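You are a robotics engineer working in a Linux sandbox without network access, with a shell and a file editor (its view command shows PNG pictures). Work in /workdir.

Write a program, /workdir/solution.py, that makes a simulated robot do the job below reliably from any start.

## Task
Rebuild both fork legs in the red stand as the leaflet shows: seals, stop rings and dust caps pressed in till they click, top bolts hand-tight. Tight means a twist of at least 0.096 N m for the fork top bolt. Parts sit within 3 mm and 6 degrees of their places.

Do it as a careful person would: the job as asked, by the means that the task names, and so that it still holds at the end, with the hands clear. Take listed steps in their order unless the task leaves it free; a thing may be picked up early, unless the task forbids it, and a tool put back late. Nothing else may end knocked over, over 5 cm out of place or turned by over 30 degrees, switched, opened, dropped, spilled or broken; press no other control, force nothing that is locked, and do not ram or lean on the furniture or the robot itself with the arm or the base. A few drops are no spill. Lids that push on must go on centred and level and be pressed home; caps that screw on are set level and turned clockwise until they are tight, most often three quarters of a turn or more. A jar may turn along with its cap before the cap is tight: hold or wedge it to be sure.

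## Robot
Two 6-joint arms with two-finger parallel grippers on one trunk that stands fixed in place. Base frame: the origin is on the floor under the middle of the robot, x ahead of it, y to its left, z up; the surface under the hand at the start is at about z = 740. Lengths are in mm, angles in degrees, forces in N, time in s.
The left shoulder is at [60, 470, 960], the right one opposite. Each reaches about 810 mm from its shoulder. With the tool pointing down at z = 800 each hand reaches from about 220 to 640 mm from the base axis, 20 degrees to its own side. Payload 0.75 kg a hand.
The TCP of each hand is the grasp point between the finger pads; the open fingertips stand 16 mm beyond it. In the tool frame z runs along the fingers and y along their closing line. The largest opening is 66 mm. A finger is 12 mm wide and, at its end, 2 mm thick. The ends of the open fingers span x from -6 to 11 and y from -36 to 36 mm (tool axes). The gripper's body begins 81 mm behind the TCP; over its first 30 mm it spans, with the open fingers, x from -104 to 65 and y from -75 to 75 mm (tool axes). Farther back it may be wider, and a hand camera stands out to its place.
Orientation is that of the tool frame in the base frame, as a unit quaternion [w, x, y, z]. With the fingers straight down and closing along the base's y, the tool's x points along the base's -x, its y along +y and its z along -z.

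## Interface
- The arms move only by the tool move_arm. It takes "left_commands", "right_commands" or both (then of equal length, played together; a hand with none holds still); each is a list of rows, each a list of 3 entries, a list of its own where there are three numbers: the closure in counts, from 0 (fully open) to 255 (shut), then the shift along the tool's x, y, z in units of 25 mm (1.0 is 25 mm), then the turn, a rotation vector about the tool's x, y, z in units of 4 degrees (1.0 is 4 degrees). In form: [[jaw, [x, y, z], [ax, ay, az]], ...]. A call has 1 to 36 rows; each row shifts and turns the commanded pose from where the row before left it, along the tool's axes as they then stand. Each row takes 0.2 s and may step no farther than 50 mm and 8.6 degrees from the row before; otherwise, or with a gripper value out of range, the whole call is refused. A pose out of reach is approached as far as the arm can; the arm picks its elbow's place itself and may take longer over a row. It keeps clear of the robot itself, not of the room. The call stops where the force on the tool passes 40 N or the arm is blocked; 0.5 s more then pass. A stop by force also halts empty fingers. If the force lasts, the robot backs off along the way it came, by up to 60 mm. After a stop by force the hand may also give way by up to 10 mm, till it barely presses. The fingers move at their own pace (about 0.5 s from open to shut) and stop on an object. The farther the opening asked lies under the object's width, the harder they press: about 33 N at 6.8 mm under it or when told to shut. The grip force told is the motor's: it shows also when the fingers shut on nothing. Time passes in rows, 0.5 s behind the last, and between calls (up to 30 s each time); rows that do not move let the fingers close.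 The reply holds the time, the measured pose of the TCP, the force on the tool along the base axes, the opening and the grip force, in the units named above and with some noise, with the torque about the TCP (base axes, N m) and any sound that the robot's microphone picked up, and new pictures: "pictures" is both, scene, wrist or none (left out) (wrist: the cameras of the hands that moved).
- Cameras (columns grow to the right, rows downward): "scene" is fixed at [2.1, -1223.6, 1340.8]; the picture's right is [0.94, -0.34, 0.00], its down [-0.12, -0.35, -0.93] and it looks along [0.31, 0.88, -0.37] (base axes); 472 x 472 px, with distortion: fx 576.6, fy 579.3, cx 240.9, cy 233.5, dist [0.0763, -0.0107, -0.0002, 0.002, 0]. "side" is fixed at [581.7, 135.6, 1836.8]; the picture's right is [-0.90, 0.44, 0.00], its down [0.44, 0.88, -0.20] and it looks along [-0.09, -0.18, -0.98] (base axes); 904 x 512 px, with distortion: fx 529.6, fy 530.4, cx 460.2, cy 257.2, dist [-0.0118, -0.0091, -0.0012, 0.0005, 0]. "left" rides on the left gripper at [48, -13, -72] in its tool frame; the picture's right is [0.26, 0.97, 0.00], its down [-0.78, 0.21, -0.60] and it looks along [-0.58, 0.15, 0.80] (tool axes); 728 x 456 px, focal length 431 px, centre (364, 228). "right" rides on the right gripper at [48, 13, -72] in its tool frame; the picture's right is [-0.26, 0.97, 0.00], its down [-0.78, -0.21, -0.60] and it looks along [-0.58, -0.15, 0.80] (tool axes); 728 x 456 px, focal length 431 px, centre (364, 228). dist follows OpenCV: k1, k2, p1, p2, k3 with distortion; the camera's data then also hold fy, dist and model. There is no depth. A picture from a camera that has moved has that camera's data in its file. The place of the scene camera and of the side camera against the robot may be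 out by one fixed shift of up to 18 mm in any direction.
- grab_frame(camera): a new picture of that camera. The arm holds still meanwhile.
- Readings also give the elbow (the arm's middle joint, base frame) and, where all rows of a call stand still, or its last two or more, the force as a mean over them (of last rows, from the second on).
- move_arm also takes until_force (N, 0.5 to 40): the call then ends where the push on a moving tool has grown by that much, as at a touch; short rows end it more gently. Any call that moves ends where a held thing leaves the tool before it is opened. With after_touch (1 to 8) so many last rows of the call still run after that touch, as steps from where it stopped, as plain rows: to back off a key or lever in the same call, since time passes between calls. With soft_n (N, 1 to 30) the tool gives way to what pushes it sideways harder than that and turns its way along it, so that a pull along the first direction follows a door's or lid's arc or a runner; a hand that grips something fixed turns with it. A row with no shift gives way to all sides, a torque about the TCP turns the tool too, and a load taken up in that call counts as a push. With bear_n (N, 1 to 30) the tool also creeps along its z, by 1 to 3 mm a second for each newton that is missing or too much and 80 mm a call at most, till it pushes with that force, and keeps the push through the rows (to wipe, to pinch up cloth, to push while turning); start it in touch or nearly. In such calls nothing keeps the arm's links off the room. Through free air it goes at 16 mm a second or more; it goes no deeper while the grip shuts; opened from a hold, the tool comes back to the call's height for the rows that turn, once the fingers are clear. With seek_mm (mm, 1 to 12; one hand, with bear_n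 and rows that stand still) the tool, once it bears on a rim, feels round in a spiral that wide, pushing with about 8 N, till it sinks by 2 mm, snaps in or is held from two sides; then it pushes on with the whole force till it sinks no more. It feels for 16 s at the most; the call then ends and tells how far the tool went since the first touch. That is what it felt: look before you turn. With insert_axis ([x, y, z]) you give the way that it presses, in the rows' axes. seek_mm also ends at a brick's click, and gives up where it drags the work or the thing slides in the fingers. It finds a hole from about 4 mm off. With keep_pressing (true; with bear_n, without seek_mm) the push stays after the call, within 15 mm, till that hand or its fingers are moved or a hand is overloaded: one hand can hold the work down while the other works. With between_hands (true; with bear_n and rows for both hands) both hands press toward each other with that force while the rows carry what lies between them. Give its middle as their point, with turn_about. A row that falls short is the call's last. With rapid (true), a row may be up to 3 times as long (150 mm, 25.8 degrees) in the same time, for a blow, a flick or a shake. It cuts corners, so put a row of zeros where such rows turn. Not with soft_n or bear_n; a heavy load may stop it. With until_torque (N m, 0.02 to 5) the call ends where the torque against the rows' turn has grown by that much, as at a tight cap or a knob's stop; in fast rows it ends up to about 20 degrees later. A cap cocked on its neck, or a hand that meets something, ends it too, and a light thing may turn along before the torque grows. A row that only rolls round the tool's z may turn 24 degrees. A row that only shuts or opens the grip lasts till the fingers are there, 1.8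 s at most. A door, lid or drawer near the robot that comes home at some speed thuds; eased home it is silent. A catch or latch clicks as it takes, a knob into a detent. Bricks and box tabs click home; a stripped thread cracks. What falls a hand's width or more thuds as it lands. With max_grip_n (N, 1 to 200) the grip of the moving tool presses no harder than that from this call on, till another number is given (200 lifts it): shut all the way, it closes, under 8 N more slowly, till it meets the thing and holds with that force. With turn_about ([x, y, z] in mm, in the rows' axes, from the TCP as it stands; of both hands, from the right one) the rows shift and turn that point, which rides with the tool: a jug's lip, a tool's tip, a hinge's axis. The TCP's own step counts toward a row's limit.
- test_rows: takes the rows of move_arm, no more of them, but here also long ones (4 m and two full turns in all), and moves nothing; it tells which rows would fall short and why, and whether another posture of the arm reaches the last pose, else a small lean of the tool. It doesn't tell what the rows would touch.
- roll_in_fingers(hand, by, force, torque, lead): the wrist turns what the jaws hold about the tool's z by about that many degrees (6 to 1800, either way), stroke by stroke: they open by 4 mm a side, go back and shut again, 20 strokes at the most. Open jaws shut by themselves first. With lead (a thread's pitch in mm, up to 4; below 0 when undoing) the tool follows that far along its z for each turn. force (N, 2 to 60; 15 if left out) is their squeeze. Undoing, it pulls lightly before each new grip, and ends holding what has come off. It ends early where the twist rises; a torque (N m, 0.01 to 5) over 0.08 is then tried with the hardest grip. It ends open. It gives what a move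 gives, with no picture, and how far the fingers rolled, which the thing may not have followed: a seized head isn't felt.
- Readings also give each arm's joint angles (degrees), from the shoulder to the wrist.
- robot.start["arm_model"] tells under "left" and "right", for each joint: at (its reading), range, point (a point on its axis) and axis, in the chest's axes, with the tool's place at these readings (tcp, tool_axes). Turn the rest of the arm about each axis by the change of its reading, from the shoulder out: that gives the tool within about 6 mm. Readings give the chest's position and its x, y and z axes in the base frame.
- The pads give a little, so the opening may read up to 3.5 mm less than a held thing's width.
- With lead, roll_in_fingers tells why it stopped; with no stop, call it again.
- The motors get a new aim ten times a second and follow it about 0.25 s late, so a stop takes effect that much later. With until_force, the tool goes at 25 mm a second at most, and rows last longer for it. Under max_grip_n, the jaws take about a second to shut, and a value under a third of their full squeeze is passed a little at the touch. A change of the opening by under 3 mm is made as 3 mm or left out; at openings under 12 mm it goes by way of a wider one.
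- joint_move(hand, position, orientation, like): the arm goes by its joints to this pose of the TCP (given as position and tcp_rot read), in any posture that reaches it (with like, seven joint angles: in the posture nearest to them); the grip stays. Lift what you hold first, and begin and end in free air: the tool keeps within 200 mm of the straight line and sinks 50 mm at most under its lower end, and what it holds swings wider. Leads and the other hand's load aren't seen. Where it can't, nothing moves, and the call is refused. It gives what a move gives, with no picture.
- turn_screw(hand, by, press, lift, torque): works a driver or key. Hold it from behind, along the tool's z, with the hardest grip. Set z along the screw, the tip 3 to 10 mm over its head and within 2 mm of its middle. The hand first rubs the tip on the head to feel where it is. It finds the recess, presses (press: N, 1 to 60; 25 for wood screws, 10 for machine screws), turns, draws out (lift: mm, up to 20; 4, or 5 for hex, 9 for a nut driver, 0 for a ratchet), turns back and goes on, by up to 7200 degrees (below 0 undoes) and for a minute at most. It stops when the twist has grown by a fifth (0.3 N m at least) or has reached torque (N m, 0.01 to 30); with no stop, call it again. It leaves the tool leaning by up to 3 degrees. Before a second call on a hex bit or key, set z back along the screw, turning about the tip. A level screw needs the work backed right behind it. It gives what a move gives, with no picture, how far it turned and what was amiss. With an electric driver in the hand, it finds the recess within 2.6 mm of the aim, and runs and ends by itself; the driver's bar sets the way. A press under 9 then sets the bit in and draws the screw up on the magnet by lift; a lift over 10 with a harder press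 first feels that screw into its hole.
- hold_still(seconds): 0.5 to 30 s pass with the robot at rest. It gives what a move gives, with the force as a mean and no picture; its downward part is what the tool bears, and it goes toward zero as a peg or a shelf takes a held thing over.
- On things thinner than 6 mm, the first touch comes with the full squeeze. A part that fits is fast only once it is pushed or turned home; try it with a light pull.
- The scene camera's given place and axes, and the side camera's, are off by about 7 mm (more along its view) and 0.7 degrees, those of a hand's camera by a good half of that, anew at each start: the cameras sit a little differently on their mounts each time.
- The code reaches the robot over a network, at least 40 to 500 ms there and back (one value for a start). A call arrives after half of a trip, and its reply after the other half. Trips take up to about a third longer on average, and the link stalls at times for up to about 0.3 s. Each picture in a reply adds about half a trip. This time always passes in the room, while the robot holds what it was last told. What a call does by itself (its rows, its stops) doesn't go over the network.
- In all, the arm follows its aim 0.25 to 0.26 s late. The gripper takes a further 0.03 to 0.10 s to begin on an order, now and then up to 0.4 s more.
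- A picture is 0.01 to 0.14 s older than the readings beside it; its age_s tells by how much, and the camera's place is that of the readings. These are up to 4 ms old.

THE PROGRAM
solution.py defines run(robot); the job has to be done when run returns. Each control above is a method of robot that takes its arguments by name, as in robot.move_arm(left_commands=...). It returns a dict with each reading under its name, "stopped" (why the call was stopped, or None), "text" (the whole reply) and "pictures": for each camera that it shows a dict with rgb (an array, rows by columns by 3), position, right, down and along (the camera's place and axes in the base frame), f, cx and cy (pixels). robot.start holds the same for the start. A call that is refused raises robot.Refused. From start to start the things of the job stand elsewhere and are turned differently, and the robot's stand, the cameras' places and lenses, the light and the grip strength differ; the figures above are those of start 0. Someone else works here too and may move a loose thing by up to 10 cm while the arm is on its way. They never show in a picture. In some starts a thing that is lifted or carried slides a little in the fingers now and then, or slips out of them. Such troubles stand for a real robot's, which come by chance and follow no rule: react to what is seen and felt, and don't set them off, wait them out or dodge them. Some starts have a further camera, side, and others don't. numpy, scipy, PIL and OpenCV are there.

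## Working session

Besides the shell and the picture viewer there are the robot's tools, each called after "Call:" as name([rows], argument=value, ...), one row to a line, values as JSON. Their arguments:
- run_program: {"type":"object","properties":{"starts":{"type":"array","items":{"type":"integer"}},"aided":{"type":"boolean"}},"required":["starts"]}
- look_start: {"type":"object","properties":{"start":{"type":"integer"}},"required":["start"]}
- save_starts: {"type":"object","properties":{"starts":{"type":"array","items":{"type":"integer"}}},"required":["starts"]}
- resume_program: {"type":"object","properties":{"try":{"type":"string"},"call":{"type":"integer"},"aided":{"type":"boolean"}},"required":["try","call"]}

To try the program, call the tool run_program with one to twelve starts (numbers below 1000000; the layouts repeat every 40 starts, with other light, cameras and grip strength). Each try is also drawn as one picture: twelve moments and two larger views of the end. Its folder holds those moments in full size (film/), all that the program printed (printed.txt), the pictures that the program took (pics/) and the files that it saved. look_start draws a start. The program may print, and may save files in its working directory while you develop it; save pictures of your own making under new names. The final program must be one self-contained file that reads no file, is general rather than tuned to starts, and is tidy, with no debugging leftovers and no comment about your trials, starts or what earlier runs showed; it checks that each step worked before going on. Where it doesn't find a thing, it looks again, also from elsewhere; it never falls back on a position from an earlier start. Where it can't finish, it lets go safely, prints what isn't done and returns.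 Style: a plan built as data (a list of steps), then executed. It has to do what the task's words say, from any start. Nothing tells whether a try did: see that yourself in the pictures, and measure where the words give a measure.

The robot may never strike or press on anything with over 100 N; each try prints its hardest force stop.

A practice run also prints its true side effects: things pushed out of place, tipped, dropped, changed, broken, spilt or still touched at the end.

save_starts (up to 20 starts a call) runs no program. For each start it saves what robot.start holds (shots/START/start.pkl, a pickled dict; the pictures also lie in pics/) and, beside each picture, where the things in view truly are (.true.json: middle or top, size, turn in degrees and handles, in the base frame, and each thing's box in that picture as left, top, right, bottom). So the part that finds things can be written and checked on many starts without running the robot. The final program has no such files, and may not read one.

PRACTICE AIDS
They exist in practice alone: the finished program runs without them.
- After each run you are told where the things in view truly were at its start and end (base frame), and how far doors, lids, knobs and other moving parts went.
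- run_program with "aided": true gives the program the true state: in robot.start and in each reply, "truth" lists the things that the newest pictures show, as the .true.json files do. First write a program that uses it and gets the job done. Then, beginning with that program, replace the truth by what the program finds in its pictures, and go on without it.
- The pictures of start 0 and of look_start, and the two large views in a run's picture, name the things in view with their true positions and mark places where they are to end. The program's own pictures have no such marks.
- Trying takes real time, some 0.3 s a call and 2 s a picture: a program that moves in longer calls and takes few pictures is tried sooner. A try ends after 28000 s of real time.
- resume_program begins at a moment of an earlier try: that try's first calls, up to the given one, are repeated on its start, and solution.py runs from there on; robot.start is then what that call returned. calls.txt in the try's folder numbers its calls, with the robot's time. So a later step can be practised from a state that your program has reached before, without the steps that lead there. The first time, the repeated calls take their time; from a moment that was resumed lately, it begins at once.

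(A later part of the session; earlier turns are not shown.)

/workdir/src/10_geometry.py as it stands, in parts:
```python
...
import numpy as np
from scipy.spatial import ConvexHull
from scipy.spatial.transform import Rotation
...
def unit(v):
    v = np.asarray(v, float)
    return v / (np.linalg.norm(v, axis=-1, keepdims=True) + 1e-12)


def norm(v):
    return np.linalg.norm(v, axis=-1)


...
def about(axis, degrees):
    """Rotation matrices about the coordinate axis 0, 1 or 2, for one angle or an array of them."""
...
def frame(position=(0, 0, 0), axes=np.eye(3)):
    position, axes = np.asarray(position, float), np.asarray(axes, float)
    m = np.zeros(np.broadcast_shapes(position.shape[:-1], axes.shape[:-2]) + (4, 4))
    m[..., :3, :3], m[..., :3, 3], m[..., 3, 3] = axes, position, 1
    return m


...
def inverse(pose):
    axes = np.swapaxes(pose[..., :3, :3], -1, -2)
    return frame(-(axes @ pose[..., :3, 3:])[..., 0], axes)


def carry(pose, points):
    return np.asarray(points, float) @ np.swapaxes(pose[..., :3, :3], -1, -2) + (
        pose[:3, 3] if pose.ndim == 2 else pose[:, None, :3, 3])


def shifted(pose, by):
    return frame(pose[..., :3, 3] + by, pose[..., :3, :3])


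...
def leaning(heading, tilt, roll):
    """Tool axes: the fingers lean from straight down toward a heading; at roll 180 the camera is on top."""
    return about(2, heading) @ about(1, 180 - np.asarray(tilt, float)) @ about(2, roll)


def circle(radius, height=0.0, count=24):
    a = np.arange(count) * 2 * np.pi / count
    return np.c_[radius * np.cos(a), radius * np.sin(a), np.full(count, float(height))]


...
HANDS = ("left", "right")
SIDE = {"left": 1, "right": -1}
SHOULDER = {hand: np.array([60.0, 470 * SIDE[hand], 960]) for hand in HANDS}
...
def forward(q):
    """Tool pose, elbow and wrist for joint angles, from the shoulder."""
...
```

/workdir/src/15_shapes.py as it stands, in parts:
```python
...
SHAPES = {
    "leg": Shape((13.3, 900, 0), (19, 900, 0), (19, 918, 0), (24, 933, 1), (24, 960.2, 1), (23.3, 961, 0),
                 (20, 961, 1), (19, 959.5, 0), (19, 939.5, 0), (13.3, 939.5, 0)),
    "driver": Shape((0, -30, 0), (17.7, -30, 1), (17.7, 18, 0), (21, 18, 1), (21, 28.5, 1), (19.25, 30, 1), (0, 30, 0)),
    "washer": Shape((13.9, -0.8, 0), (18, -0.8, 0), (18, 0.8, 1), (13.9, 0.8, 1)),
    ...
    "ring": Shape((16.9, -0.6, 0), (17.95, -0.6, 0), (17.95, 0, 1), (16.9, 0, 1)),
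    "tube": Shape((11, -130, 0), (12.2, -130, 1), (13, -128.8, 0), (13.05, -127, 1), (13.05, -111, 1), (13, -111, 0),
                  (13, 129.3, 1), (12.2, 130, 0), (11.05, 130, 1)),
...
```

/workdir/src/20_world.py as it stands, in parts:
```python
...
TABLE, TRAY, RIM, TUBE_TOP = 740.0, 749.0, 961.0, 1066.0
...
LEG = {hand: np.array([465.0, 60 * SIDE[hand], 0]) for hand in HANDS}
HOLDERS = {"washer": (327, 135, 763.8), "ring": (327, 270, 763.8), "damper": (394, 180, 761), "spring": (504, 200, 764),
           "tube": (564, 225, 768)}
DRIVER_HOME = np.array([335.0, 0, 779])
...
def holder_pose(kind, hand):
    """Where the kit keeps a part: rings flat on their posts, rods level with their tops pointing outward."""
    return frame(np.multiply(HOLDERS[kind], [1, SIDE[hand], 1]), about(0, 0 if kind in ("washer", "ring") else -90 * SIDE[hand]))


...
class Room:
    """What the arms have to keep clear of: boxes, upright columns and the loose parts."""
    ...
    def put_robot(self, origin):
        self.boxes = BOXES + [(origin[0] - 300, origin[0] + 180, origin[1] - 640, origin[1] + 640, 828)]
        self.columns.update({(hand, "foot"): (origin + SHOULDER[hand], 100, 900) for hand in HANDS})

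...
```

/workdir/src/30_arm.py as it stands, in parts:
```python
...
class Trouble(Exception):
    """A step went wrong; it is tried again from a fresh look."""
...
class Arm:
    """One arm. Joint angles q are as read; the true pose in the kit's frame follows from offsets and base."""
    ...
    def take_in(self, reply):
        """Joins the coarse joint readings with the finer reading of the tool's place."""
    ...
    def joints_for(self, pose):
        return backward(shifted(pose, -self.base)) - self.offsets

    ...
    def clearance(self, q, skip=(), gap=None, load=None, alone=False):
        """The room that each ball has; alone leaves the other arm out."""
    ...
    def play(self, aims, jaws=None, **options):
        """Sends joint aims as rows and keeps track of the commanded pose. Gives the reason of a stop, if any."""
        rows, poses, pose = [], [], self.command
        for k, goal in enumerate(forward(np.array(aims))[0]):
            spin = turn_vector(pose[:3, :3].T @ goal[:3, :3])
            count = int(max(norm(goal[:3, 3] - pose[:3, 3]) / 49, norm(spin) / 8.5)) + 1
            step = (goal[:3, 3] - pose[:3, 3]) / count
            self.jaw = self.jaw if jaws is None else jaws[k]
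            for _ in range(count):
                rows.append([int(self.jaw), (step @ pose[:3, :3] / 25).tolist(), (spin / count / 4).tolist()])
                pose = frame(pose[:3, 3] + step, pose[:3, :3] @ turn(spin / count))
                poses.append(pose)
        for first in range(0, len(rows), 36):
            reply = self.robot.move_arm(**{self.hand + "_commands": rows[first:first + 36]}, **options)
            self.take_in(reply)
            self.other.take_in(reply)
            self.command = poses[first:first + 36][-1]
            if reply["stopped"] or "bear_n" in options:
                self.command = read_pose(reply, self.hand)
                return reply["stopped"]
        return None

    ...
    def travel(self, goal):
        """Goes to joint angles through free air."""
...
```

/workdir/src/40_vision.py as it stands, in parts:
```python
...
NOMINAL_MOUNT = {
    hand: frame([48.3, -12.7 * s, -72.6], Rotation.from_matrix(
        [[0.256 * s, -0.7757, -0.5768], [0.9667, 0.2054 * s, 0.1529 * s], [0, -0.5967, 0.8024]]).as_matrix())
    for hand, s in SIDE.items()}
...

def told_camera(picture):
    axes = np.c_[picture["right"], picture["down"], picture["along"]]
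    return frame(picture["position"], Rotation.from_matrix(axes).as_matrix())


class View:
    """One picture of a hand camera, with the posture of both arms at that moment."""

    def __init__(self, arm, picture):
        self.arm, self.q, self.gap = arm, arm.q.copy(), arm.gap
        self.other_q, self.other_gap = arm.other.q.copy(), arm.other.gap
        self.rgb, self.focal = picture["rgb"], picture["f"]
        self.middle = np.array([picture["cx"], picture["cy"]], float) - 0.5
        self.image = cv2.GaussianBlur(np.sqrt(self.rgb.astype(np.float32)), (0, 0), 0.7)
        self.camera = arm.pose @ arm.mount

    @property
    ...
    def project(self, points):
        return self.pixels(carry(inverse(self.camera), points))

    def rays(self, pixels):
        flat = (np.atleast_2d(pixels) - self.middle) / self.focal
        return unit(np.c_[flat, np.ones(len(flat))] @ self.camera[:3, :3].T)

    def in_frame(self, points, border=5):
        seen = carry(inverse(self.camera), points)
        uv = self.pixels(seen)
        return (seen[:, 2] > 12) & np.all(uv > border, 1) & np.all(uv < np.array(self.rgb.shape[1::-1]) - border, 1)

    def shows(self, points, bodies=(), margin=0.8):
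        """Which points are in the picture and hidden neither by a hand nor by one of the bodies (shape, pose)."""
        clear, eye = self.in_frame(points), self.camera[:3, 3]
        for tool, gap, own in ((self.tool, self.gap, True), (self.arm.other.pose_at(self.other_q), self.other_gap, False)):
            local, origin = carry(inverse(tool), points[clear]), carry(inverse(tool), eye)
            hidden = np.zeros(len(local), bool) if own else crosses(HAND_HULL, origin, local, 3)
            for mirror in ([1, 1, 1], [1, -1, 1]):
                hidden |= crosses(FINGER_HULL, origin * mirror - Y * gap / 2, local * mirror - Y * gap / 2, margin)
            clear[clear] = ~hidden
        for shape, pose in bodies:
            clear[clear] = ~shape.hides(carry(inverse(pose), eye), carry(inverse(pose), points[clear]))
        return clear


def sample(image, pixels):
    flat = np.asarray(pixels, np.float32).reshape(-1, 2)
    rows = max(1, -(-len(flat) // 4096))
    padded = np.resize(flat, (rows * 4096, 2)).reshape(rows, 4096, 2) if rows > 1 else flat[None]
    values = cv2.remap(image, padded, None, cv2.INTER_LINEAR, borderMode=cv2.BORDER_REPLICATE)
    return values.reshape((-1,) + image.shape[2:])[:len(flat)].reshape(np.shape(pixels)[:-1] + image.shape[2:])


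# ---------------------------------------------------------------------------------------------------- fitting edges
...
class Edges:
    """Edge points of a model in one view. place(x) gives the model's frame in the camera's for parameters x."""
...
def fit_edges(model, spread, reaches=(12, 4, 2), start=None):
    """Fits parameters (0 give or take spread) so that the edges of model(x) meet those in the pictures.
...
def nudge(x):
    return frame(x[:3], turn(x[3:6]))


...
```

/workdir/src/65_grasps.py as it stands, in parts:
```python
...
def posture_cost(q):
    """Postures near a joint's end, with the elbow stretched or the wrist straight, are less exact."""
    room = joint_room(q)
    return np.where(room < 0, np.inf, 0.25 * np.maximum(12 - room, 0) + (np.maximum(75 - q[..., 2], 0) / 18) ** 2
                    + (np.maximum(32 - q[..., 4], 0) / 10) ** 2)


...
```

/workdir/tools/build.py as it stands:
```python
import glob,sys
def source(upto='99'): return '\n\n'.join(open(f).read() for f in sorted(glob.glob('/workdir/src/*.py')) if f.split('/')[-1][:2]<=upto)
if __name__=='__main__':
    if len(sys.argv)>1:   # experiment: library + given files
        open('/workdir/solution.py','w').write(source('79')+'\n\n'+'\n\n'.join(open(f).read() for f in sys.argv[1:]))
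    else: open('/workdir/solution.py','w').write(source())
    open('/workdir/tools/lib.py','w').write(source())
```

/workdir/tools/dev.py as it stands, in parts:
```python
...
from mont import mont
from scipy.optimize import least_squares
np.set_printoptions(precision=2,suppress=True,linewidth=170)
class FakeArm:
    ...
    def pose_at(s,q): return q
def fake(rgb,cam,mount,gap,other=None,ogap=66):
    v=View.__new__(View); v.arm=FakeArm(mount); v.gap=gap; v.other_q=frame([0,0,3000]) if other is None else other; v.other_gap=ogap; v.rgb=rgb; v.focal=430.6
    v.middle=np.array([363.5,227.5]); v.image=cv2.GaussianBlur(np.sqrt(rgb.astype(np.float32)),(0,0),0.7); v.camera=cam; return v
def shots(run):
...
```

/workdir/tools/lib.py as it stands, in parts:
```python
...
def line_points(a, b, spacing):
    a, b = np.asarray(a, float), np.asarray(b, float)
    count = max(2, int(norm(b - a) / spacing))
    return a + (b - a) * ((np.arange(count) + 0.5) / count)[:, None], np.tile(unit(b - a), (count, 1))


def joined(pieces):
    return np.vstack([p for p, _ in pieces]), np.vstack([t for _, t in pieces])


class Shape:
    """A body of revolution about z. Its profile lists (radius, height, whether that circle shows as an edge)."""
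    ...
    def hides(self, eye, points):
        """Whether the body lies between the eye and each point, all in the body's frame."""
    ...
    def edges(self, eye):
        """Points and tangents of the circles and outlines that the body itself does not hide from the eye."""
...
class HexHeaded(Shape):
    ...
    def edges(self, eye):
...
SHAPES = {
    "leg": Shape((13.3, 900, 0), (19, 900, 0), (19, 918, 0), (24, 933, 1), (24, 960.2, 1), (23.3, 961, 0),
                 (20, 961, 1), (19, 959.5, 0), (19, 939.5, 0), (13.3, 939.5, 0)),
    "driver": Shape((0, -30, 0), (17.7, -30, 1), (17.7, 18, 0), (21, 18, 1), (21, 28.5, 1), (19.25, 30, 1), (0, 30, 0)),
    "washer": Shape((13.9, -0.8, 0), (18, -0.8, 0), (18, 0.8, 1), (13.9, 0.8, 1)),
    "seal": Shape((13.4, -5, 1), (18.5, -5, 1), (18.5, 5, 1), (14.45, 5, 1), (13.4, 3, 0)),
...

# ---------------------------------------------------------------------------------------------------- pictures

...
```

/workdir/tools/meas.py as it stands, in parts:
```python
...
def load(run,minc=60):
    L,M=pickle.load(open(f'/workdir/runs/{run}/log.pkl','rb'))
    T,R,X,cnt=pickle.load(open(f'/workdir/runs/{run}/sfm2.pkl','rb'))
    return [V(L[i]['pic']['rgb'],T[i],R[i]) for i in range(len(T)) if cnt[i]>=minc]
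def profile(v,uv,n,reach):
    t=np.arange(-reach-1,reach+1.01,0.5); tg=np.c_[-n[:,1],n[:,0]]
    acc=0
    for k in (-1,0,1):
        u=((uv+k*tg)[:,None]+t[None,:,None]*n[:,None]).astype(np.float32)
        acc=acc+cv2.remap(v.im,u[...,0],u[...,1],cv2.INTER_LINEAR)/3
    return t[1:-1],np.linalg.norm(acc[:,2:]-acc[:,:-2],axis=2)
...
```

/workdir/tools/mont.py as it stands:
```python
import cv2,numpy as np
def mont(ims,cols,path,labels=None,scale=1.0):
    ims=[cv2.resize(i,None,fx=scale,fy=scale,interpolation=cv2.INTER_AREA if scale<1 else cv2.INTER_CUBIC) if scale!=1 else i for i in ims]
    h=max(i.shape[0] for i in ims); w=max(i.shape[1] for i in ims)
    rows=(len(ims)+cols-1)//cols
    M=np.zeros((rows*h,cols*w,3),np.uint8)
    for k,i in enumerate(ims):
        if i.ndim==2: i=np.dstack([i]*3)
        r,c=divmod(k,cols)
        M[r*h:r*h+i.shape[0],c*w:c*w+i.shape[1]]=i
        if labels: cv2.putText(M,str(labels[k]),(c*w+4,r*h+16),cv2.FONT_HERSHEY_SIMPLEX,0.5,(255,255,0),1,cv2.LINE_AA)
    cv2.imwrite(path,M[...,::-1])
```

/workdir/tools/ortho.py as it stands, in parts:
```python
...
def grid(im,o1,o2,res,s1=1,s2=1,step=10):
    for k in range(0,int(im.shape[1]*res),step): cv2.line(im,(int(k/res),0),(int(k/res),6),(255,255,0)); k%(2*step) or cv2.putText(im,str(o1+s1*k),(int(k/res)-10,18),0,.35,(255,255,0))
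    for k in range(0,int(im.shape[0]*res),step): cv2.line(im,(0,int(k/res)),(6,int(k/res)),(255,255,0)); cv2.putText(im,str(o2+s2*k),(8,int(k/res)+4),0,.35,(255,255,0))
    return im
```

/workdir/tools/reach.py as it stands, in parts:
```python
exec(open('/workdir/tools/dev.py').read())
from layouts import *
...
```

```bash
cd /workdir; cat > src/50_calibration.py <<'E'
# ---------------------------------------------------------------------------------------------------- finding the kit

# Joint offsets, the shoulder's place against the kit, and the shift and turn of the camera's mount.
CALIBRATION_SPREAD = np.array([1.2] * 6 + [100, 100, 3] + [3] * 3 + [1] * 3)
KIT_BLOCKS = [((290, -380, TABLE), (600, 380, TRAY)), ((290, 380, TABLE), (600, 390, 767)),
              ((290, -390, TABLE), (600, -380, 767)), ((400, -100, TRAY), (530, 100, 761))]
LABEL = ((403.4, -35.2, 761.5), (414.8, 35.2, 761.5))
FINGER_LINES = (((-1.27, -0.07, 15.84), (-17.77, 4.56, -30)), ((-1.27, -0.07, 15.84), (8.49, -0.07, 15.84)),
                ((8.49, 2.14, 15.84), (15.7, 17.74, -20)))
LEGS = [(SHAPES["leg"], frame(LEG[hand])) for hand in HANDS]
STAND = [(Shape((0, 761, 0), (24, 761, 0), (24, 925, 0), (0, 925, 0)), frame([465, y, 0])) for y in (-60, -20, 20, 60)]


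def block_edges(low, high, eye, spacing):
    """The edges of a block's top, and those at its foot that face the eye."""
    corners = np.array([[low[0], low[1], 0], [high[0], low[1], 0], [high[0], high[1], 0], [low[0], high[1], 0]])
    pieces = []
    for a, b in zip(corners, np.roll(corners, -1, 0)):
        facing = np.cross(unit(b - a), Z) @ unit(eye - a - Z * low[2]) > 0.15 and high[2] > low[2]
        pieces += [line_points(a + Z * z, b + Z * z, spacing) for z in (high[2], low[2])[:1 + facing] if norm(b - a) > 11]
    return joined(pieces)


def kit_edges(view):
    """Edge points of the tray, the stand and what the tray keeps in its holders, as far as the view shows them."""
    eye = view.camera[:3, 3]
    points, tangents = joined([block_edges(*block, eye, 6) for block in KIT_BLOCKS] + [block_edges(*LABEL, eye, 3)])
    open_air = (np.abs(points[:, 1]) != 380) | (points[:, 2] > 760)
    pieces = [(points[open_air], tangents[open_air])]
    bodies = [(SHAPES[kind], holder_pose(kind, hand)) for kind in ("washer", "tube") for hand in HANDS]
    for shape, pose in bodies + LEGS:
        if view.in_frame(carry(pose, shape.profile[:, 1:2] * Z), -60).any():
            points, tangents = shape.edges(carry(inverse(pose), eye))
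            step = 1 + (shape is not SHAPES["leg"])
            pieces.append((carry(pose, points[::step]), tangents[::step] @ pose[:3, :3].T))
    points, tangents = joined(pieces)
    clear = view.shows(points, STAND + LEGS, 2) & (norm(points - eye) < 650)
    return points[clear], tangents[clear]


def finger_edges(view):
    pieces = [line_points((np.array(a) + Y * view.gap / 2) * mirror, (np.array(b) + Y * view.gap / 2) * mirror, 2.5)
              for a, b in FINGER_LINES for mirror in ([1, 1, 1], [1, -1, 1])]
    points, tangents = joined(pieces)
    clear = view.in_frame(carry(view.tool, points))
    return points[clear], tangents[clear]


def floor_picture(view, image, low, high, cell, height):
    """An image of the view laid onto a level plane: the plane's points, the values there and where it is seen."""
    points = np.stack(np.meshgrid(np.arange(low[0], high[0], cell), np.arange(low[1], high[1], cell), [height],
                                  indexing="ij"), -1)[:, :, 0]
    pixels = view.project(points.reshape(-1, 3)).reshape(points.shape[:2] + (2,))
    ahead = (points - view.camera[:3, 3]) @ view.camera[:3, 2] > 20
    seen = ahead & (sample(np.pad(view.open_mask()[1:-1, 1:-1], 1), pixels) > 0.99)
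    return points, sample(image, pixels), seen


def match_colours(view, slack):
    """Shifts and turns a view till the green tray, the red plate and the wood round them lie where they belong."""
    rgb = cv2.blur(view.rgb.astype(np.float32), (5, 5))
    redness = np.clip((rgb[..., 0] - rgb[..., 1]) / (rgb.sum(2) + 60), -0.05, 0.22)
    cell, low, high = 4.0, np.array([254, -440]), np.array([626, 440])
    margin = cell * int(slack / cell)
    camera, best = view.camera, (-np.inf, view.camera)
    for angle in np.arange(-6, 6.1, 1.5):
        view.camera = frame(camera[:3, 3], about(2, angle) @ camera[:3, :3])
        points, values, seen = floor_picture(view, redness, low - margin, high + margin, cell, 752)
        kit = points[int(margin / cell):-int(margin / cell), int(margin / cell):-int(margin / cell)]
        on_tray = (np.abs(kit[..., 0] - 445) < 155) & (np.abs(kit[..., 1]) < 390)
        on_plate = (np.abs(kit[..., 0] - 465) < 65) & (np.abs(kit[..., 1]) < 100)
        expected = np.where(on_plate, 2.0, np.where(on_tray, -1.0, 1.0)).astype(np.float32)
        scores = cv2.matchTemplate(np.where(seen, values - 0.01, 0).astype(np.float32), expected, cv2.TM_CCORR)
        shift = np.array(np.unravel_index(scores.argmax(), scores.shape)) * cell - margin
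        if scores.max() > best[0]:
            best = (scores.max(), shifted(view.camera, np.r_[-shift, 0]))
    view.camera = best[1]


def place_view(view, spread, reaches):
    """Corrects a view's camera pose by the kit's edges. Gives the share and the number of edge points met."""
    first = view.camera
    distance = np.median(norm(kit_edges(view)[0] - first[:3, 3]).tolist() or [300])
    pivot = first @ frame(distance * unit([0, -0.2, 1]))
    ahead = inverse(first) @ pivot

    def model(x):
        view.camera = pivot @ inverse(nudge(x)) @ inverse(ahead)
        yield Edges(view, *kit_edges(view), lambda y: ahead @ nudge(y) @ inverse(pivot))

    x, share, count = fit_edges(model, spread, reaches)
    view.camera = pivot @ inverse(nudge(x)) @ inverse(ahead)
    return share, count


class Calibration:
    """Learns from views of the kit where an arm stands and by how much its readings and its camera are off."""

    def __init__(self, arm):
        self.arm, self.views, self.marks = arm, [], []
        self.x = np.zeros(len(CALIBRATION_SPREAD))
        self.adopt(self.x)

    def mount(self, x):
        return NOMINAL_MOUNT[self.arm.hand] @ nudge(x[9:])

    def camera(self, x, view):
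        return shifted(forward(view.q + x[:6])[0], SHOULDER[self.arm.hand] + x[6:9]) @ self.mount(x)

    def adopt(self, x):
        self.x, self.arm.offsets, self.arm.mount = x, x[:6], self.mount(x)
        self.arm.base = SHOULDER[self.arm.hand] + x[6:9]
        for view in self.views:
            view.camera = self.camera(x, view)

    def add(self, view, slack):
        """Takes in a view if the kit is found in it, within about slack of where it is expected."""
        first = view.camera
        for by_colour in (False, True)[slack > 20:]:
            view.camera = first
            if by_colour:
                match_colours(view, max(slack, 40))
            share, count = place_view(view, [4, 4, 6, 2, 2, 1.2], (28, 12, 4, 2))
            if share > 0.45 and count > 60:
                break
        else:
            view.camera = first
            return False
        points = kit_edges(view)[0]
        points = points[np.linspace(0, len(points) - 1, 30).astype(int)]
        self.views.append(view)
        self.marks.append((points, view.project(points)))

        def misses(x):
            off = [v.pixels(carry(inverse(self.camera(x, v)), p)) - uv for v, (p, uv) in zip(self.views, self.marks)]
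            return np.r_[np.ravel(off) / 2, x / CALIBRATION_SPREAD]

        self.adopt(least_squares(misses, self.x, loss="soft_l1", x_scale=CALIBRATION_SPREAD).x)
        return True

    def refine(self):
        """Fits all that is unknown to the edges of the kit and of the fingers in all views at once."""
        def model(x):
            self.adopt(x)
            for view in self.views:
                yield Edges(view, *kit_edges(view), lambda y, view=view: inverse(self.camera(y, view)))
                yield Edges(view, *finger_edges(view), lambda y: inverse(self.mount(y)))

        x, share, _ = fit_edges(model, CALIBRATION_SPREAD, (4, 4, 3, 2), self.x)
        self.adopt(x)
        return share
E
python3 - <<'E'
s=open('/workdir/src/10_geometry.py').read()
s=s.replace("from scipy.spatial import ConvexHull","from scipy.optimize import least_squares\nfrom scipy.spatial import ConvexHull")
open('/workdir/src/10_geometry.py','w').write(s)
s=open('/workdir/src/40_vision.py').read()
s=s.replace('''            clear[clear] = ~shape.hides(carry(inverse(pose), eye), carry(inverse(pose), points[clear]))
        return clear
''','''            clear[clear] = ~shape.hides(carry(inverse(pose), eye), carry(inverse(pose), points[clear]))
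        return clear

    def open_mask(self):
        """1 where the picture looks past both hands, else 0."""
        if self.mask is None:
            rows, columns = self.rgb.shape[:2]
            pixels = np.stack(np.meshgrid(np.arange(3.5, columns, 8), np.arange(3.5, rows, 8)), -1)
            clear = self.shows(self.camera[:3, 3] + 600 * self.rays(pixels.reshape(-1, 2)), margin=2, border=0)
            self.mask = np.kron(clear.reshape(pixels.shape[:2]), np.ones((8, 8))).astype(np.float32)
        return self.mask
''').replace("def shows(self, points, bodies=(), margin=0.8):","def shows(self, points, bodies=(), margin=0.8, border=5):").replace("clear, eye = self.in_frame(points), self.camera[:3, 3]","clear, eye = self.in_frame(points, border), self.camera[:3, 3]").replace("        self.camera = arm.pose @ arm.mount\n","        self.camera, self.mask = arm.pose @ arm.mount, None\n")
s=s.replace('''def told_camera(picture):
    axes = np.c_[picture["right"], picture["down"], picture["along"]]
    return frame(picture["position"], Rotation.from_matrix(axes).as_matrix())


''','')
open('/workdir/src/40_vision.py','w').write(s)
s=open('/workdir/tools/dev.py').read()
s=s.replace("v.camera=cam; return v","v.camera=cam; v.mask=None; return v")
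s+='''
def told_camera(picture):
    axes = np.c_[picture["right"], picture["down"], picture["along"]]
    return frame(picture["position"], Rotation.from_matrix(axes).as_matrix())
def overlay(v,P,scale=1,gamma=.8):
    im=cv2.resize((255*(v.rgb/255.)**gamma).astype(np.uint8),None,fx=scale,fy=scale,interpolation=cv2.INTER_CUBIC)
    for u in (v.project(P)+.5)*scale-.5: cv2.circle(im,tuple(np.rint(u*8).astype(int).tolist()),8,(255,0,255),-1,cv2.LINE_AA,3)
    return im
'''
open('/workdir/tools/dev.py','w').write(s)
E
cat > tools/caltest.py <<'E'
exec(open('/workdir/tools/dev.py').read())
class FakeRobot: pass
def load4(run):
    L,M=pickle.load(open(f'/workdir/runs/{run}/log.pkl','rb')); L=[l for l in L if l['tag']=='']
    r=FakeRobot(); r.start=L[0]['r']; room=Room(); A={h:Arm(r,h,room) for h in HANDS}; C={}
    for h,o in zip(HANDS,HANDS[::-1]): A[h].other=A[o]; C[h]=Calibration(A[h])
    for l in L:
        h=l['cam']; a=A[h]
        for b in A.values(): b.take_in(l['r'])
        bias=np.array(l['pic']['position'])-(a.pose_at(a.q-a.offsets)@NOMINAL_MOUNT[h])[:3,3]
        yield C[h],View(a,l['pic'])
if __name__=='__main__':
  for run in ('004_start0','004_start42'):
    out=[]; log={h:[] for h in HANDS}; Cs={}
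    for c,v in load4(run):
        t=time.time(); p=v.camera; ok=c.add(v,120 if not c.views else 10); Cs[c.arm.hand]=c
        log[c.arm.hand].append('%.1f'%norm(v.camera[:3,3]-p[:3,3]) if ok else '-')
    for h,c in Cs.items():
        print(run,h,' '.join(log[h])); print(c.x); t=time.time(); print(c.refine(),time.time()-t); print(c.x)
    pickle.dump({h:(c.x,[(v.q,v.gap,v.other_q,v.rgb) for v in c.views]) for h,c in Cs.items()},open(f'/tmp/{run}.pkl','wb'))
  mont([overlay(v,np.vstack([kit_edges(v)[0],carry(v.tool,finger_edges(v)[0])])) for v in c.views[1:9:2]],2,'/workdir/view/a.png')
E
OMP_NUM_THREADS=1 timeout 500 python3 tools/caltest.py
```

```text
004_start0 left 6.8 3.4 2.8 1.1 0.9 0.1 0.2 0.3 0.6 0.2 0.3 0.1 1.2 0.5 0.3 0.3 0.3 0.2 0.1 0.1 0.0 0.1 0.1 0.1
[ 0.29 -0.11 -0.06 -0.87 -0.58 -0.9  -2.68  0.63 -0.97  0.97 -0.97 -2.59  0.46  0.79 -0.28]
0.7607134759277454 2.1990535259246826
[ 0.33 -0.14 -0.01 -0.86 -0.64 -1.75 -2.77  0.44 -1.01  1.88 -0.92 -2.73  0.5   0.26  0.44]
004_start0 right 4.5 3.9 3.3 1.4 3.0 2.0 2.4 0.8 0.6 0.4 0.3 0.1 2.4 1.2 0.8 0.7 0.3 0.2 0.1 0.2 0.1 0.2 0.1 0.2
[ 0.14 -0.11  0.16 -0.96 -2.14  1.15 -7.22  1.22  0.17 -0.72  1.03  3.69 -0.29 -0.44  0.58]
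0.7349619728047937 2.6903395652770996
[ 0.08 -0.07  0.17 -0.95 -2.14  1.48 -7.33  1.82  0.09 -0.97  1.44  3.08 -0.26 -0.27  0.3 ]
004_start42 left 4.1 5.9 2.4 2.0 0.9 1.1 0.6 0.5 0.6 0.3 0.2 0.1 0.9 0.8 1.1 0.7 0.3 0.1 0.2 0.2 0.0 0.2 0.1 0.2
[ 0.15 -0.19 -0.03 -0.38  1.07  1.27  2.79  0.53 -0.63 -2.67 -0.05  1.48  0.24 -0.64  0.73]
0.7164984202820375 2.5273373126983643
[ 0.18 -0.16  0.02 -0.38  1.07  2.02  2.92  0.04 -0.22 -3.36  0.59  1.04  0.32 -0.15  0.1 ]
004_start42 right 6.6 1.5 3.4 1.2 2.0 0.2 0.3 0.5 0.9 0.4 0.7 0.2 1.3 0.3 0.4 0.5 0.2 0.1 0.1 0.1 0.1 0.1 0.1 0.2
[-0.11 -0.03 -0.2   0.47  1.44 -0.45  3.48 -1.4  -1.14  3.2   0.26 -6.8  -0.04  0.55 -0.3 ]
0.717359108270325 3.3008885383605957
[-0.11  0.02 -0.16  0.46  1.38 -1.14  3.7  -1.29 -0.52  3.89  0.33 -6.84 -0.    0.11  0.23]
```

View /workdir/view/a.png

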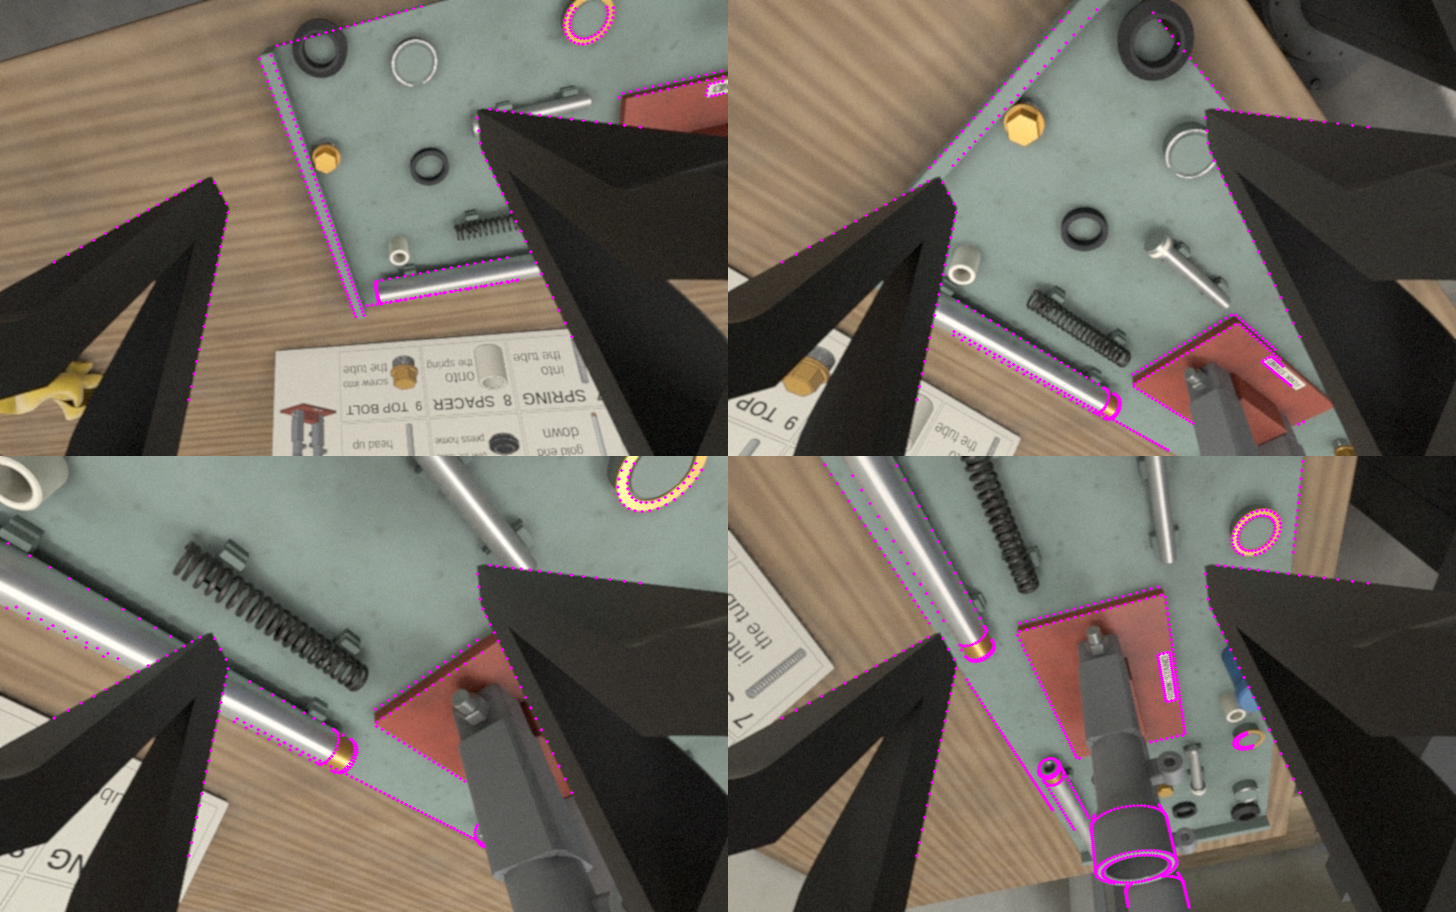

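```bash
cd /workdir; cat > tools/kitfit.py <<'E'
exec(open('/workdir/tools/caltest.py').read().split("if __name__")[0])
Cs=[]
for run in ('004_start0','004_start42'):
    X0=pickle.load(open(f'/tmp/{run}.pkl','rb')); D={}
    for c,v in load4(run): c.views.append(v); D[c.arm.hand]=c
    for h,c in D.items(): c.adopt(X0[h][0]); print(round(c.refine(),3),c.x); Cs.append(c)
def groups(p):
    y=np.abs(p[:,1]); x=p[:,0]; z=p[:,2]; G={}
    G['tray front top']=(x==290)&(z==TRAY); G['tray front foot']=(x==290)&(z==TABLE); G['tray back top']=(x==600)&(z==TRAY)
    G['rim in']=(y==380)&(z>760); G['rim out']=(y==390)&(z>760); G['rim foot']=(y==390)&(z==TABLE)
    pl=(y<=101)&(x>=399)&(x<=531)
    top=KIT_BLOCKS[3][1][2]
    G['plate front']=pl&(x==400)&(z==top); G['plate back']=pl&(x==530)&(z==top); G['plate side']=pl&(y==100)&(z==top); G['plate foot']=pl&(z==TRAY)
    G['label']=z==LABEL[0][2]; G['washer']=(np.abs(x-327)<19)&(z>760)&(y<160); G['tube']=(np.abs(x-564)<14)&(z>750)&(y<370)
    G['leg L']=(z>955)&(p[:,1]>0); G['leg R']=(z>955)&(p[:,1]<0); G['collar']=(z>925)&(z<950)
    return G
E_=[(v,)+kit_edges(v) for c in Cs for v in c.views]
for name in groups(E_[0][1]):
    def model(x):
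        for v,p,t in E_:
            m=groups(p)[name]
            for s in (1,-1):
                k=m&(p[:,1]*s>0)
                if k.any(): yield Edges(v,p[k],t[k],lambda y,v=v,s=s: inverse(v.camera)@frame(y*[1,s,1]))
    x,sh,n=fit_edges(model,[1,1,1],(4,3,2)); print('%-16s'%name,x,round(sh,2),n)
E
OMP_NUM_THREADS=1 timeout 500 python3 tools/kitfit.py
```

```text
0.761 [ 0.33 -0.14 -0.01 -0.86 -0.64 -1.75 -2.77  0.44 -1.    1.87 -0.93 -2.73  0.49  0.26  0.44]
0.736 [ 0.08 -0.07  0.17 -0.95 -2.14  1.48 -7.33  1.83  0.09 -0.97  1.44  3.08 -0.26 -0.27  0.3 ]
0.718 [ 0.18 -0.16  0.02 -0.38  1.07  2.02  2.92  0.04 -0.21 -3.36  0.59  1.04  0.32 -0.15  0.1 ]
0.718 [-0.11  0.02 -0.16  0.46  1.38 -1.14  3.7  -1.29 -0.51  3.89  0.33 -6.84 -0.    0.11  0.23]
tray front top   [ 0.42 -0.   -0.52] 0.93 1829
tray front foot  [0.04 0.   0.01] 1.0 19
tray back top    [-0.47  0.    0.45] 0.82 3831
rim in           [ 0.   -1.39  0.62] 0.88 992
rim out          [ 0.   -0.36  1.29] 0.88 928
rim foot         [0. 0. 0.] 0.0 0
plate front      [ 0.04 -0.    0.27] 0.9 1309
plate back       [ 0.06 -0.   -0.72] 0.95 933
plate side       [-0.   -0.25 -0.54] 0.92 1289
plate foot       [ 0.34 -0.21  2.71] 0.95 1194
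label            [-0.    0.25  0.16] 0.92 2110
washer           [-0.    0.05 -0.2 ] 0.92 3652
tube             [-0.18  1.05  0.05] 0.74 7318
leg L            [-0.11 -0.01  0.14] 0.65 2827
leg R            [-0.24 -0.    0.22] 0.62 2694
collar           [-0.07  0.01  1.57] 0.6 3279
```

```bash
cd /workdir; python3 - <<'E'
s=open('/workdir/src/50_calibration.py').read()
i=s.index('KIT_BLOCKS ='); j=s.index('FINGER_LINES')
s=s[:i]+'''KIT_BLOCKS = [((290.4, -379, TABLE), (599.6, 379, TRAY)), ((290.4, 378.8, 767.9), (599.6, 389.6, 767.9)),
              ((290.4, -389.6, 767.9), (599.6, -378.8, 767.9)), ((400.1, -99.8, 751.5), (529.9, 99.8, 760.8))]
LABEL = ((403.4, -35.4, 761.5), (414.8, 35.4, 761.5))
'''+s[j:]
s=s.replace("(np.abs(points[:, 1]) != 380)","(np.abs(points[:, 1]) != 379)")
open('/workdir/src/50_calibration.py','w').write(s)
s=open('/workdir/src/15_shapes.py').read()
s=s.replace("(19, 918, 0), (24, 933, 1)","(19, 918, 0), (24, 934.5, 1)")
open('/workdir/src/15_shapes.py','w').write(s)
s=open('/workdir/tools/kitfit.py').read()
i=s.index("    G['tray front top']"); j=s.index("    G['label']")
s=s[:i]+"""    G['tray front top']=(x==290.4)&(z==TRAY); G['tray back top']=(x==599.6)&(z==TRAY)
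    G['rim in']=(y==378.8)&(z>760); G['rim out']=(y==389.6)&(z>760); top=760.8
    G['plate front']=(x==400.1)&(z==top); G['plate back']=(x==529.9)&(z==top); G['plate side']=(y==99.8)&(z==top); G['plate foot']=z==751.5
    tb=(np.abs(x-564)<14)&(z>750)&(y<370); G['tube end in']=tb&(y<96); G['bush1']=tb&(np.abs(y-98)<.01); G['bush2']=tb&(np.abs(y-114)<.01); G['tube end out']=tb&(y>354)
"""+s[j:]
s=s.replace("y=np.abs(p[:,1]); x=p[:,0]; z=p[:,2]; G={}","p=p.round(4); y=np.abs(p[:,1]); x=p[:,0]; z=p[:,2]; G={}")
s=s.replace("fit_edges(model,[1,1,1],(4,3,2))","fit_edges(model,[1,1,.02 if name.startswith(('tray','plate','tube e','bush')) and 'foot' not in name else 1],(4,3,2))")
open('/workdir/tools/kitfit.py','w').write(s)
E
OMP_NUM_THREADS=1 timeout 500 python3 tools/kitfit.py
```

```text
0.811 [ 0.3  -0.12  0.02 -0.85 -0.65 -1.79 -2.38  0.39 -0.68  1.89 -0.92 -2.72  0.5   0.26  0.44]
0.776 [ 0.12 -0.06  0.19 -0.96 -2.17  1.52 -7.08  1.59  0.25 -1.01  1.46  3.09 -0.25 -0.25  0.31]
0.757 [ 0.14 -0.17  0.06 -0.36  1.05  1.97  3.32  0.11 -0.27 -3.32  0.59  1.06  0.33 -0.18  0.1 ]
0.765 [-0.1   0.05 -0.13  0.45  1.36 -1.13  3.92 -1.11 -0.21  3.89  0.33 -6.83 -0.    0.11  0.23]
tray front top   [ 0.17 -0.   -0.  ] 0.93 1839
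tray back top    [0.04 0.   0.  ] 0.83 3877
rim in           [ 0.   -0.21 -0.25] 0.91 1039
rim out          [-0.    0.01  0.42] 0.92 973
plate front      [-0.01  0.    0.01] 0.9 1302
plate back       [-0.18  0.   -0.  ] 0.95 937
plate side       [ 0.    0.06 -0.01] 0.9 1268
plate foot       [ 0.22 -0.01  0.15] 0.96 1213
tube end in      [0.06 1.25 0.  ] 0.58 1201
bush1            [-0.28  1.43  0.  ] 0.84 1363
bush2            [-0.25  0.67 -0.  ] 0.86 1345
tube end out     [-0.22  0.51 -0.  ] 0.75 498
label            [-0.04  0.01  0.03] 0.93 2143
washer           [ 0.04  0.03 -0.25] 0.93 3710
tube             [-0.2   1.01 -0.02] 0.75 7423
leg L            [-0.08 -0.06  0.1 ] 0.64 2763
leg R            [-0.26 -0.04  0.17] 0.61 2664
collar           [-0.04  0.    0.56] 0.6 3288
```

```bash
cd /workdir; python3 - <<'E'
s=open('/workdir/src/15_shapes.py').read()
s=s.replace("(24, 934.5, 1)","(24, 935, 1)").replace("(13.05, -127, 1), (13.05, -111, 1)","(13.05, -126.3, 1), (13.05, -111, 1)").replace("(11, -130, 0), (12.2, -130, 1)","(11, -130, 0), (12.2, -129.6, 1)")
s=s.replace('''    "driver": Shape''','''    "tube top": Shape((11.05, 1036, 0), (13, 1036, 0), (13, 1065.3, 1), (12.2, 1066, 0), (11.05, 1066, 1)),
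    "driver": Shape''')
open('/workdir/src/15_shapes.py','w').write(s)
s=open('/workdir/src/20_world.py').read()
s=s.replace('"washer": (327, 135, 763.8), "ring": (327, 270, 763.8)','"washer": (327, 135, 763.6), "ring": (327, 270, 763.6)').replace("(564, 225, 768)","(564, 225.5, 768)")
open('/workdir/src/20_world.py','w').write(s)
E
cat > src/55_looking.py <<'E'
# ---------------------------------------------------------------------------------------------------- looking

PARKED = np.array([0.0, -25, 95, 0, 75, 0])
KIT_GUESS = np.array([60.0, -20, 0])
AIMING_PIXEL = np.array([0.0, -0.24, 1])
VIEW_AXES = leaning(*np.array(list(itertools.product(range(0, 360, 12), range(4, 100, 8), range(0, 360, 45)))).T)
# Near views that teach an arm its errors where it will work: (x, y, z) on its own side, distance, dip.
NEAR_VIEWS = (((465, 60, 950), 140, 45), ((330, 135, 760), 170, 50), ((465, 60, 950), 230, 60),
              ((540, 110, 760), 200, 45), ((465, 60, 950), 170, 20))


def past_the_legs(eyes, points):
    """For each eye and point, whether the line between them clears both legs."""
    way = eyes[:, None] - points
    clear = np.ones(way.shape[:2], bool)
    for leg in LEG.values():
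        reach = np.clip((RIM - points[:, 2]) / np.maximum(way[..., 2], 1), 0, 1)
        t = np.clip(((leg - points)[:, :2] * way[..., :2]).sum(-1) / ((way[..., :2] ** 2).sum(-1) + 1), 0, reach)
        clear &= norm((points + t[..., None] * way - leg)[..., :2]) > 42
    return clear


def floor_cells(low, high):
    """Places on the table where a part could lie, on a grid."""
    cells = np.stack(np.meshgrid(np.arange(low[0], high[0] + 1, 20), np.arange(low[1], high[1] + 1, 20), [755]), -1)
    cells = cells.reshape(-1, 3).astype(float)
    return cells[(cells[:, 0] > 255) & ((np.abs(cells[:, 0] - 465) > 55) | (np.abs(cells[:, 1]) > 100))]


class Crew:
    """Both arms with their cameras."""

    def __init__(self, robot):
        self.robot, self.room = robot, Room()
        self.arms = {hand: Arm(robot, hand, self.room) for hand in HANDS}
        self.calibrations, self.outlook = {}, {}
        for hand, other in zip(HANDS, HANDS[::-1]):
            self.arms[hand].other = self.arms[other]
            self.calibrations[hand] = Calibration(self.arms[hand], KIT_GUESS)
        self.room.put_robot(-KIT_GUESS)
        for hand, arm in self.arms.items():
            self.outlook[hand] = cv2.erode(View(arm, robot.start["pictures"][hand]).open_mask(), np.ones((61, 61)),
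                                           borderValue=0)

    def look(self, *arms):
        reply = self.robot.move_arm(pictures="wrist", **{arm.hand + "_commands": [[arm.jaw, [0] * 3, [0] * 3]] for arm in arms})
        for arm in self.arms.values():
            arm.take_in(reply)
        return [View(arm, reply["pictures"][arm.hand]) for arm in arms]

    def park(self, arm):
        if np.abs(arm.q - PARKED).max() > 8:
            arm.travel(PARKED)

    def covers(self, arm, cameras, points):
        """For each camera pose and point, whether a part there would be seen whole and near enough."""
        seen = carry(inverse(cameras), points)
        pixels = [364, 228] + 431 * seen[..., :2] / np.maximum(seen[..., 2:], 1)
        steep = unit(cameras[:, None, :3, 3] - points)[..., 2] > 0.6
        return ((sample(self.outlook[arm.hand], pixels) > 0.5) & steep & (norm(seen) < 460)
                & past_the_legs(cameras[:, :3, 3], points))

    def vantage(self, arm, target, distance, dip, judge=None, room=20.0):
        """Joint angles from which the arm's camera looks down on a target. judge(q, cameras) adds costs."""
        axes = VIEW_AXES @ arm.mount[:3, :3]
        sight = axes @ unit(AIMING_PIXEL)
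        cameras = frame(target - distance * sight, axes)
        q = arm.joints_for(cameras @ inverse(arm.mount))
        cost = (0.3 * posture_cost(q) + ((np.degrees(np.arcsin(-sight[:, 2])) - dip) / 10) ** 2
                + np.abs(q - arm.q).sum(1) / 400)
        ways = np.argsort(cost)[:min(400, np.isfinite(cost).sum())]
        if judge and len(ways):
            ways = ways[np.argsort(cost[ways] + judge(q[ways], cameras[ways]))]
        for some in np.array_split(ways, 8):
            free = some[arm.clearance(q[some]).min(1) > room] if len(some) else ()
            if len(free):
                return q[free[0]]
        return None

    def view_from(self, arm, q):
        arm.jaw = 0
        arm.travel(q)
        return self.look(arm)[0]

    def sameness(self, arm, q):
        """A cost for postures like those from which the arm has seen the kit already."""
        known = [view.q for view in self.calibrations[arm.hand].views] or [PARKED]
        return -np.minimum(np.abs(q[:, None] - np.array(known))[..., 3:].sum(-1).min(1) / 50, 2.5)

    def sweep(self, arm, cells, distance=320.0):
        """Gives one view after another till all the cells have been seen."""
        while len(cells) > 2:
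            crowd = (norm(cells[:, None] - cells) < 110).sum(1)
            target = cells[crowd.argmax()]
            q = self.vantage(arm, target, distance, 72, lambda q, cameras: self.sameness(arm, q)
                             - 9 * self.covers(arm, cameras, cells).sum(1) / crowd.max(), room=35)
            if q is not None:
                view = self.view_from(arm, q)
                yield view
                cells = cells[~self.covers(arm, view.camera[None], cells)[0]]
            cells = cells[norm(cells - target) > 45]

    def find_kit(self, arm):
        """Looks from high up till the kit is found, and tells the other arm, too, where it stands."""
        calibration, other = self.calibrations[arm.hand], self.calibrations[arm.other.hand]
        for x, y, dip in ((450, 60, 65), (400, 150, 60), (500, 0, 55), (400, -50, 55), (520, 180, 65)):
            q = self.vantage(arm, np.array([x, y * SIDE[arm.hand], 760]), 440, dip, room=55)
            if q is not None and calibration.add(self.view_from(arm, q), 40 if other.views else 160):
                if not other.views:
                    other.adopt(np.r_[np.zeros(6), calibration.x[6:9], np.zeros(6)])
                self.room.put_robot(calibration.x[6:9])
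                return
        raise Trouble("the %s hand's camera does not find the tray" % arm.hand)

    def survey(self, arm):
        """Looks over the arm's half of the table and learns the arm's errors on the way. Gives the views."""
        calibration, side, views = self.calibrations[arm.hand], SIDE[arm.hand], []
        self.park(arm.other)
        self.find_kit(arm)
        for view in self.sweep(arm, floor_cells((260, -40), (660, 500)) * [1, side, 1]):
            views.append(view)
            calibration.add(view, 15)
        for target, distance, dip in NEAR_VIEWS:
            q = self.vantage(arm, np.multiply(target, [1, side, 1]), distance, dip, lambda q, _: self.sameness(arm, q), 30)
            if q is not None:
                calibration.add(self.view_from(arm, q), 5)
        if len(calibration.views) < 5 or calibration.refine() < 0.5:
            raise Trouble("the %s hand's views of the tray do not agree" % arm.hand)
        for view in views:
            view.camera = calibration.camera(calibration.x, view)
        return views
E
python3 - <<'E'
s=open('/workdir/src/50_calibration.py').read()
s=s.replace('''    def __init__(self, arm):
        self.arm, self.views, self.marks = arm, [], []
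        self.x = np.zeros(len(CALIBRATION_SPREAD))
        self.adopt(self.x)
''','''    def __init__(self, arm, kit):
        self.arm, self.views, self.marks = arm, [], []
        self.adopt(np.r_[np.zeros(6), -kit, np.zeros(6)])
''').replace("[100, 100, 3]","[300, 300, 2]")
open('/workdir/src/50_calibration.py','w').write(s)
E
cat > exp/s1.py <<'E'
import pickle,time
np.set_printoptions(precision=2,suppress=True,linewidth=170)
def run(robot):
    crew=Crew(robot); log=[]; look=crew.look
    def spy(*arms):
        V=look(*arms)
        for v in V: log.append(dict(hand=v.arm.hand,q=v.q,gap=v.gap,other_q=v.other_q,rgb=v.rgb,truth=v.arm.reply.get('truth'),t=v.arm.reply['time_s']))
        return V
    crew.look=spy; S={}
    try:
        for h in HANDS:
            n=len(log); S[h]=len(crew.survey(crew.arms[h])); c=crew.calibrations[h]; print(h,len(log)-n,S[h],len(c.views),c.x)
    finally:
        pickle.dump((log,{h:c.x for h,c in crew.calibrations.items()},S,{k:v for k,v in robot.start.items() if k!='pictures'}),open('survey.pkl','wb'))
E
python3 tools/build.py exp/s1.py
```

```text
(no output)
```

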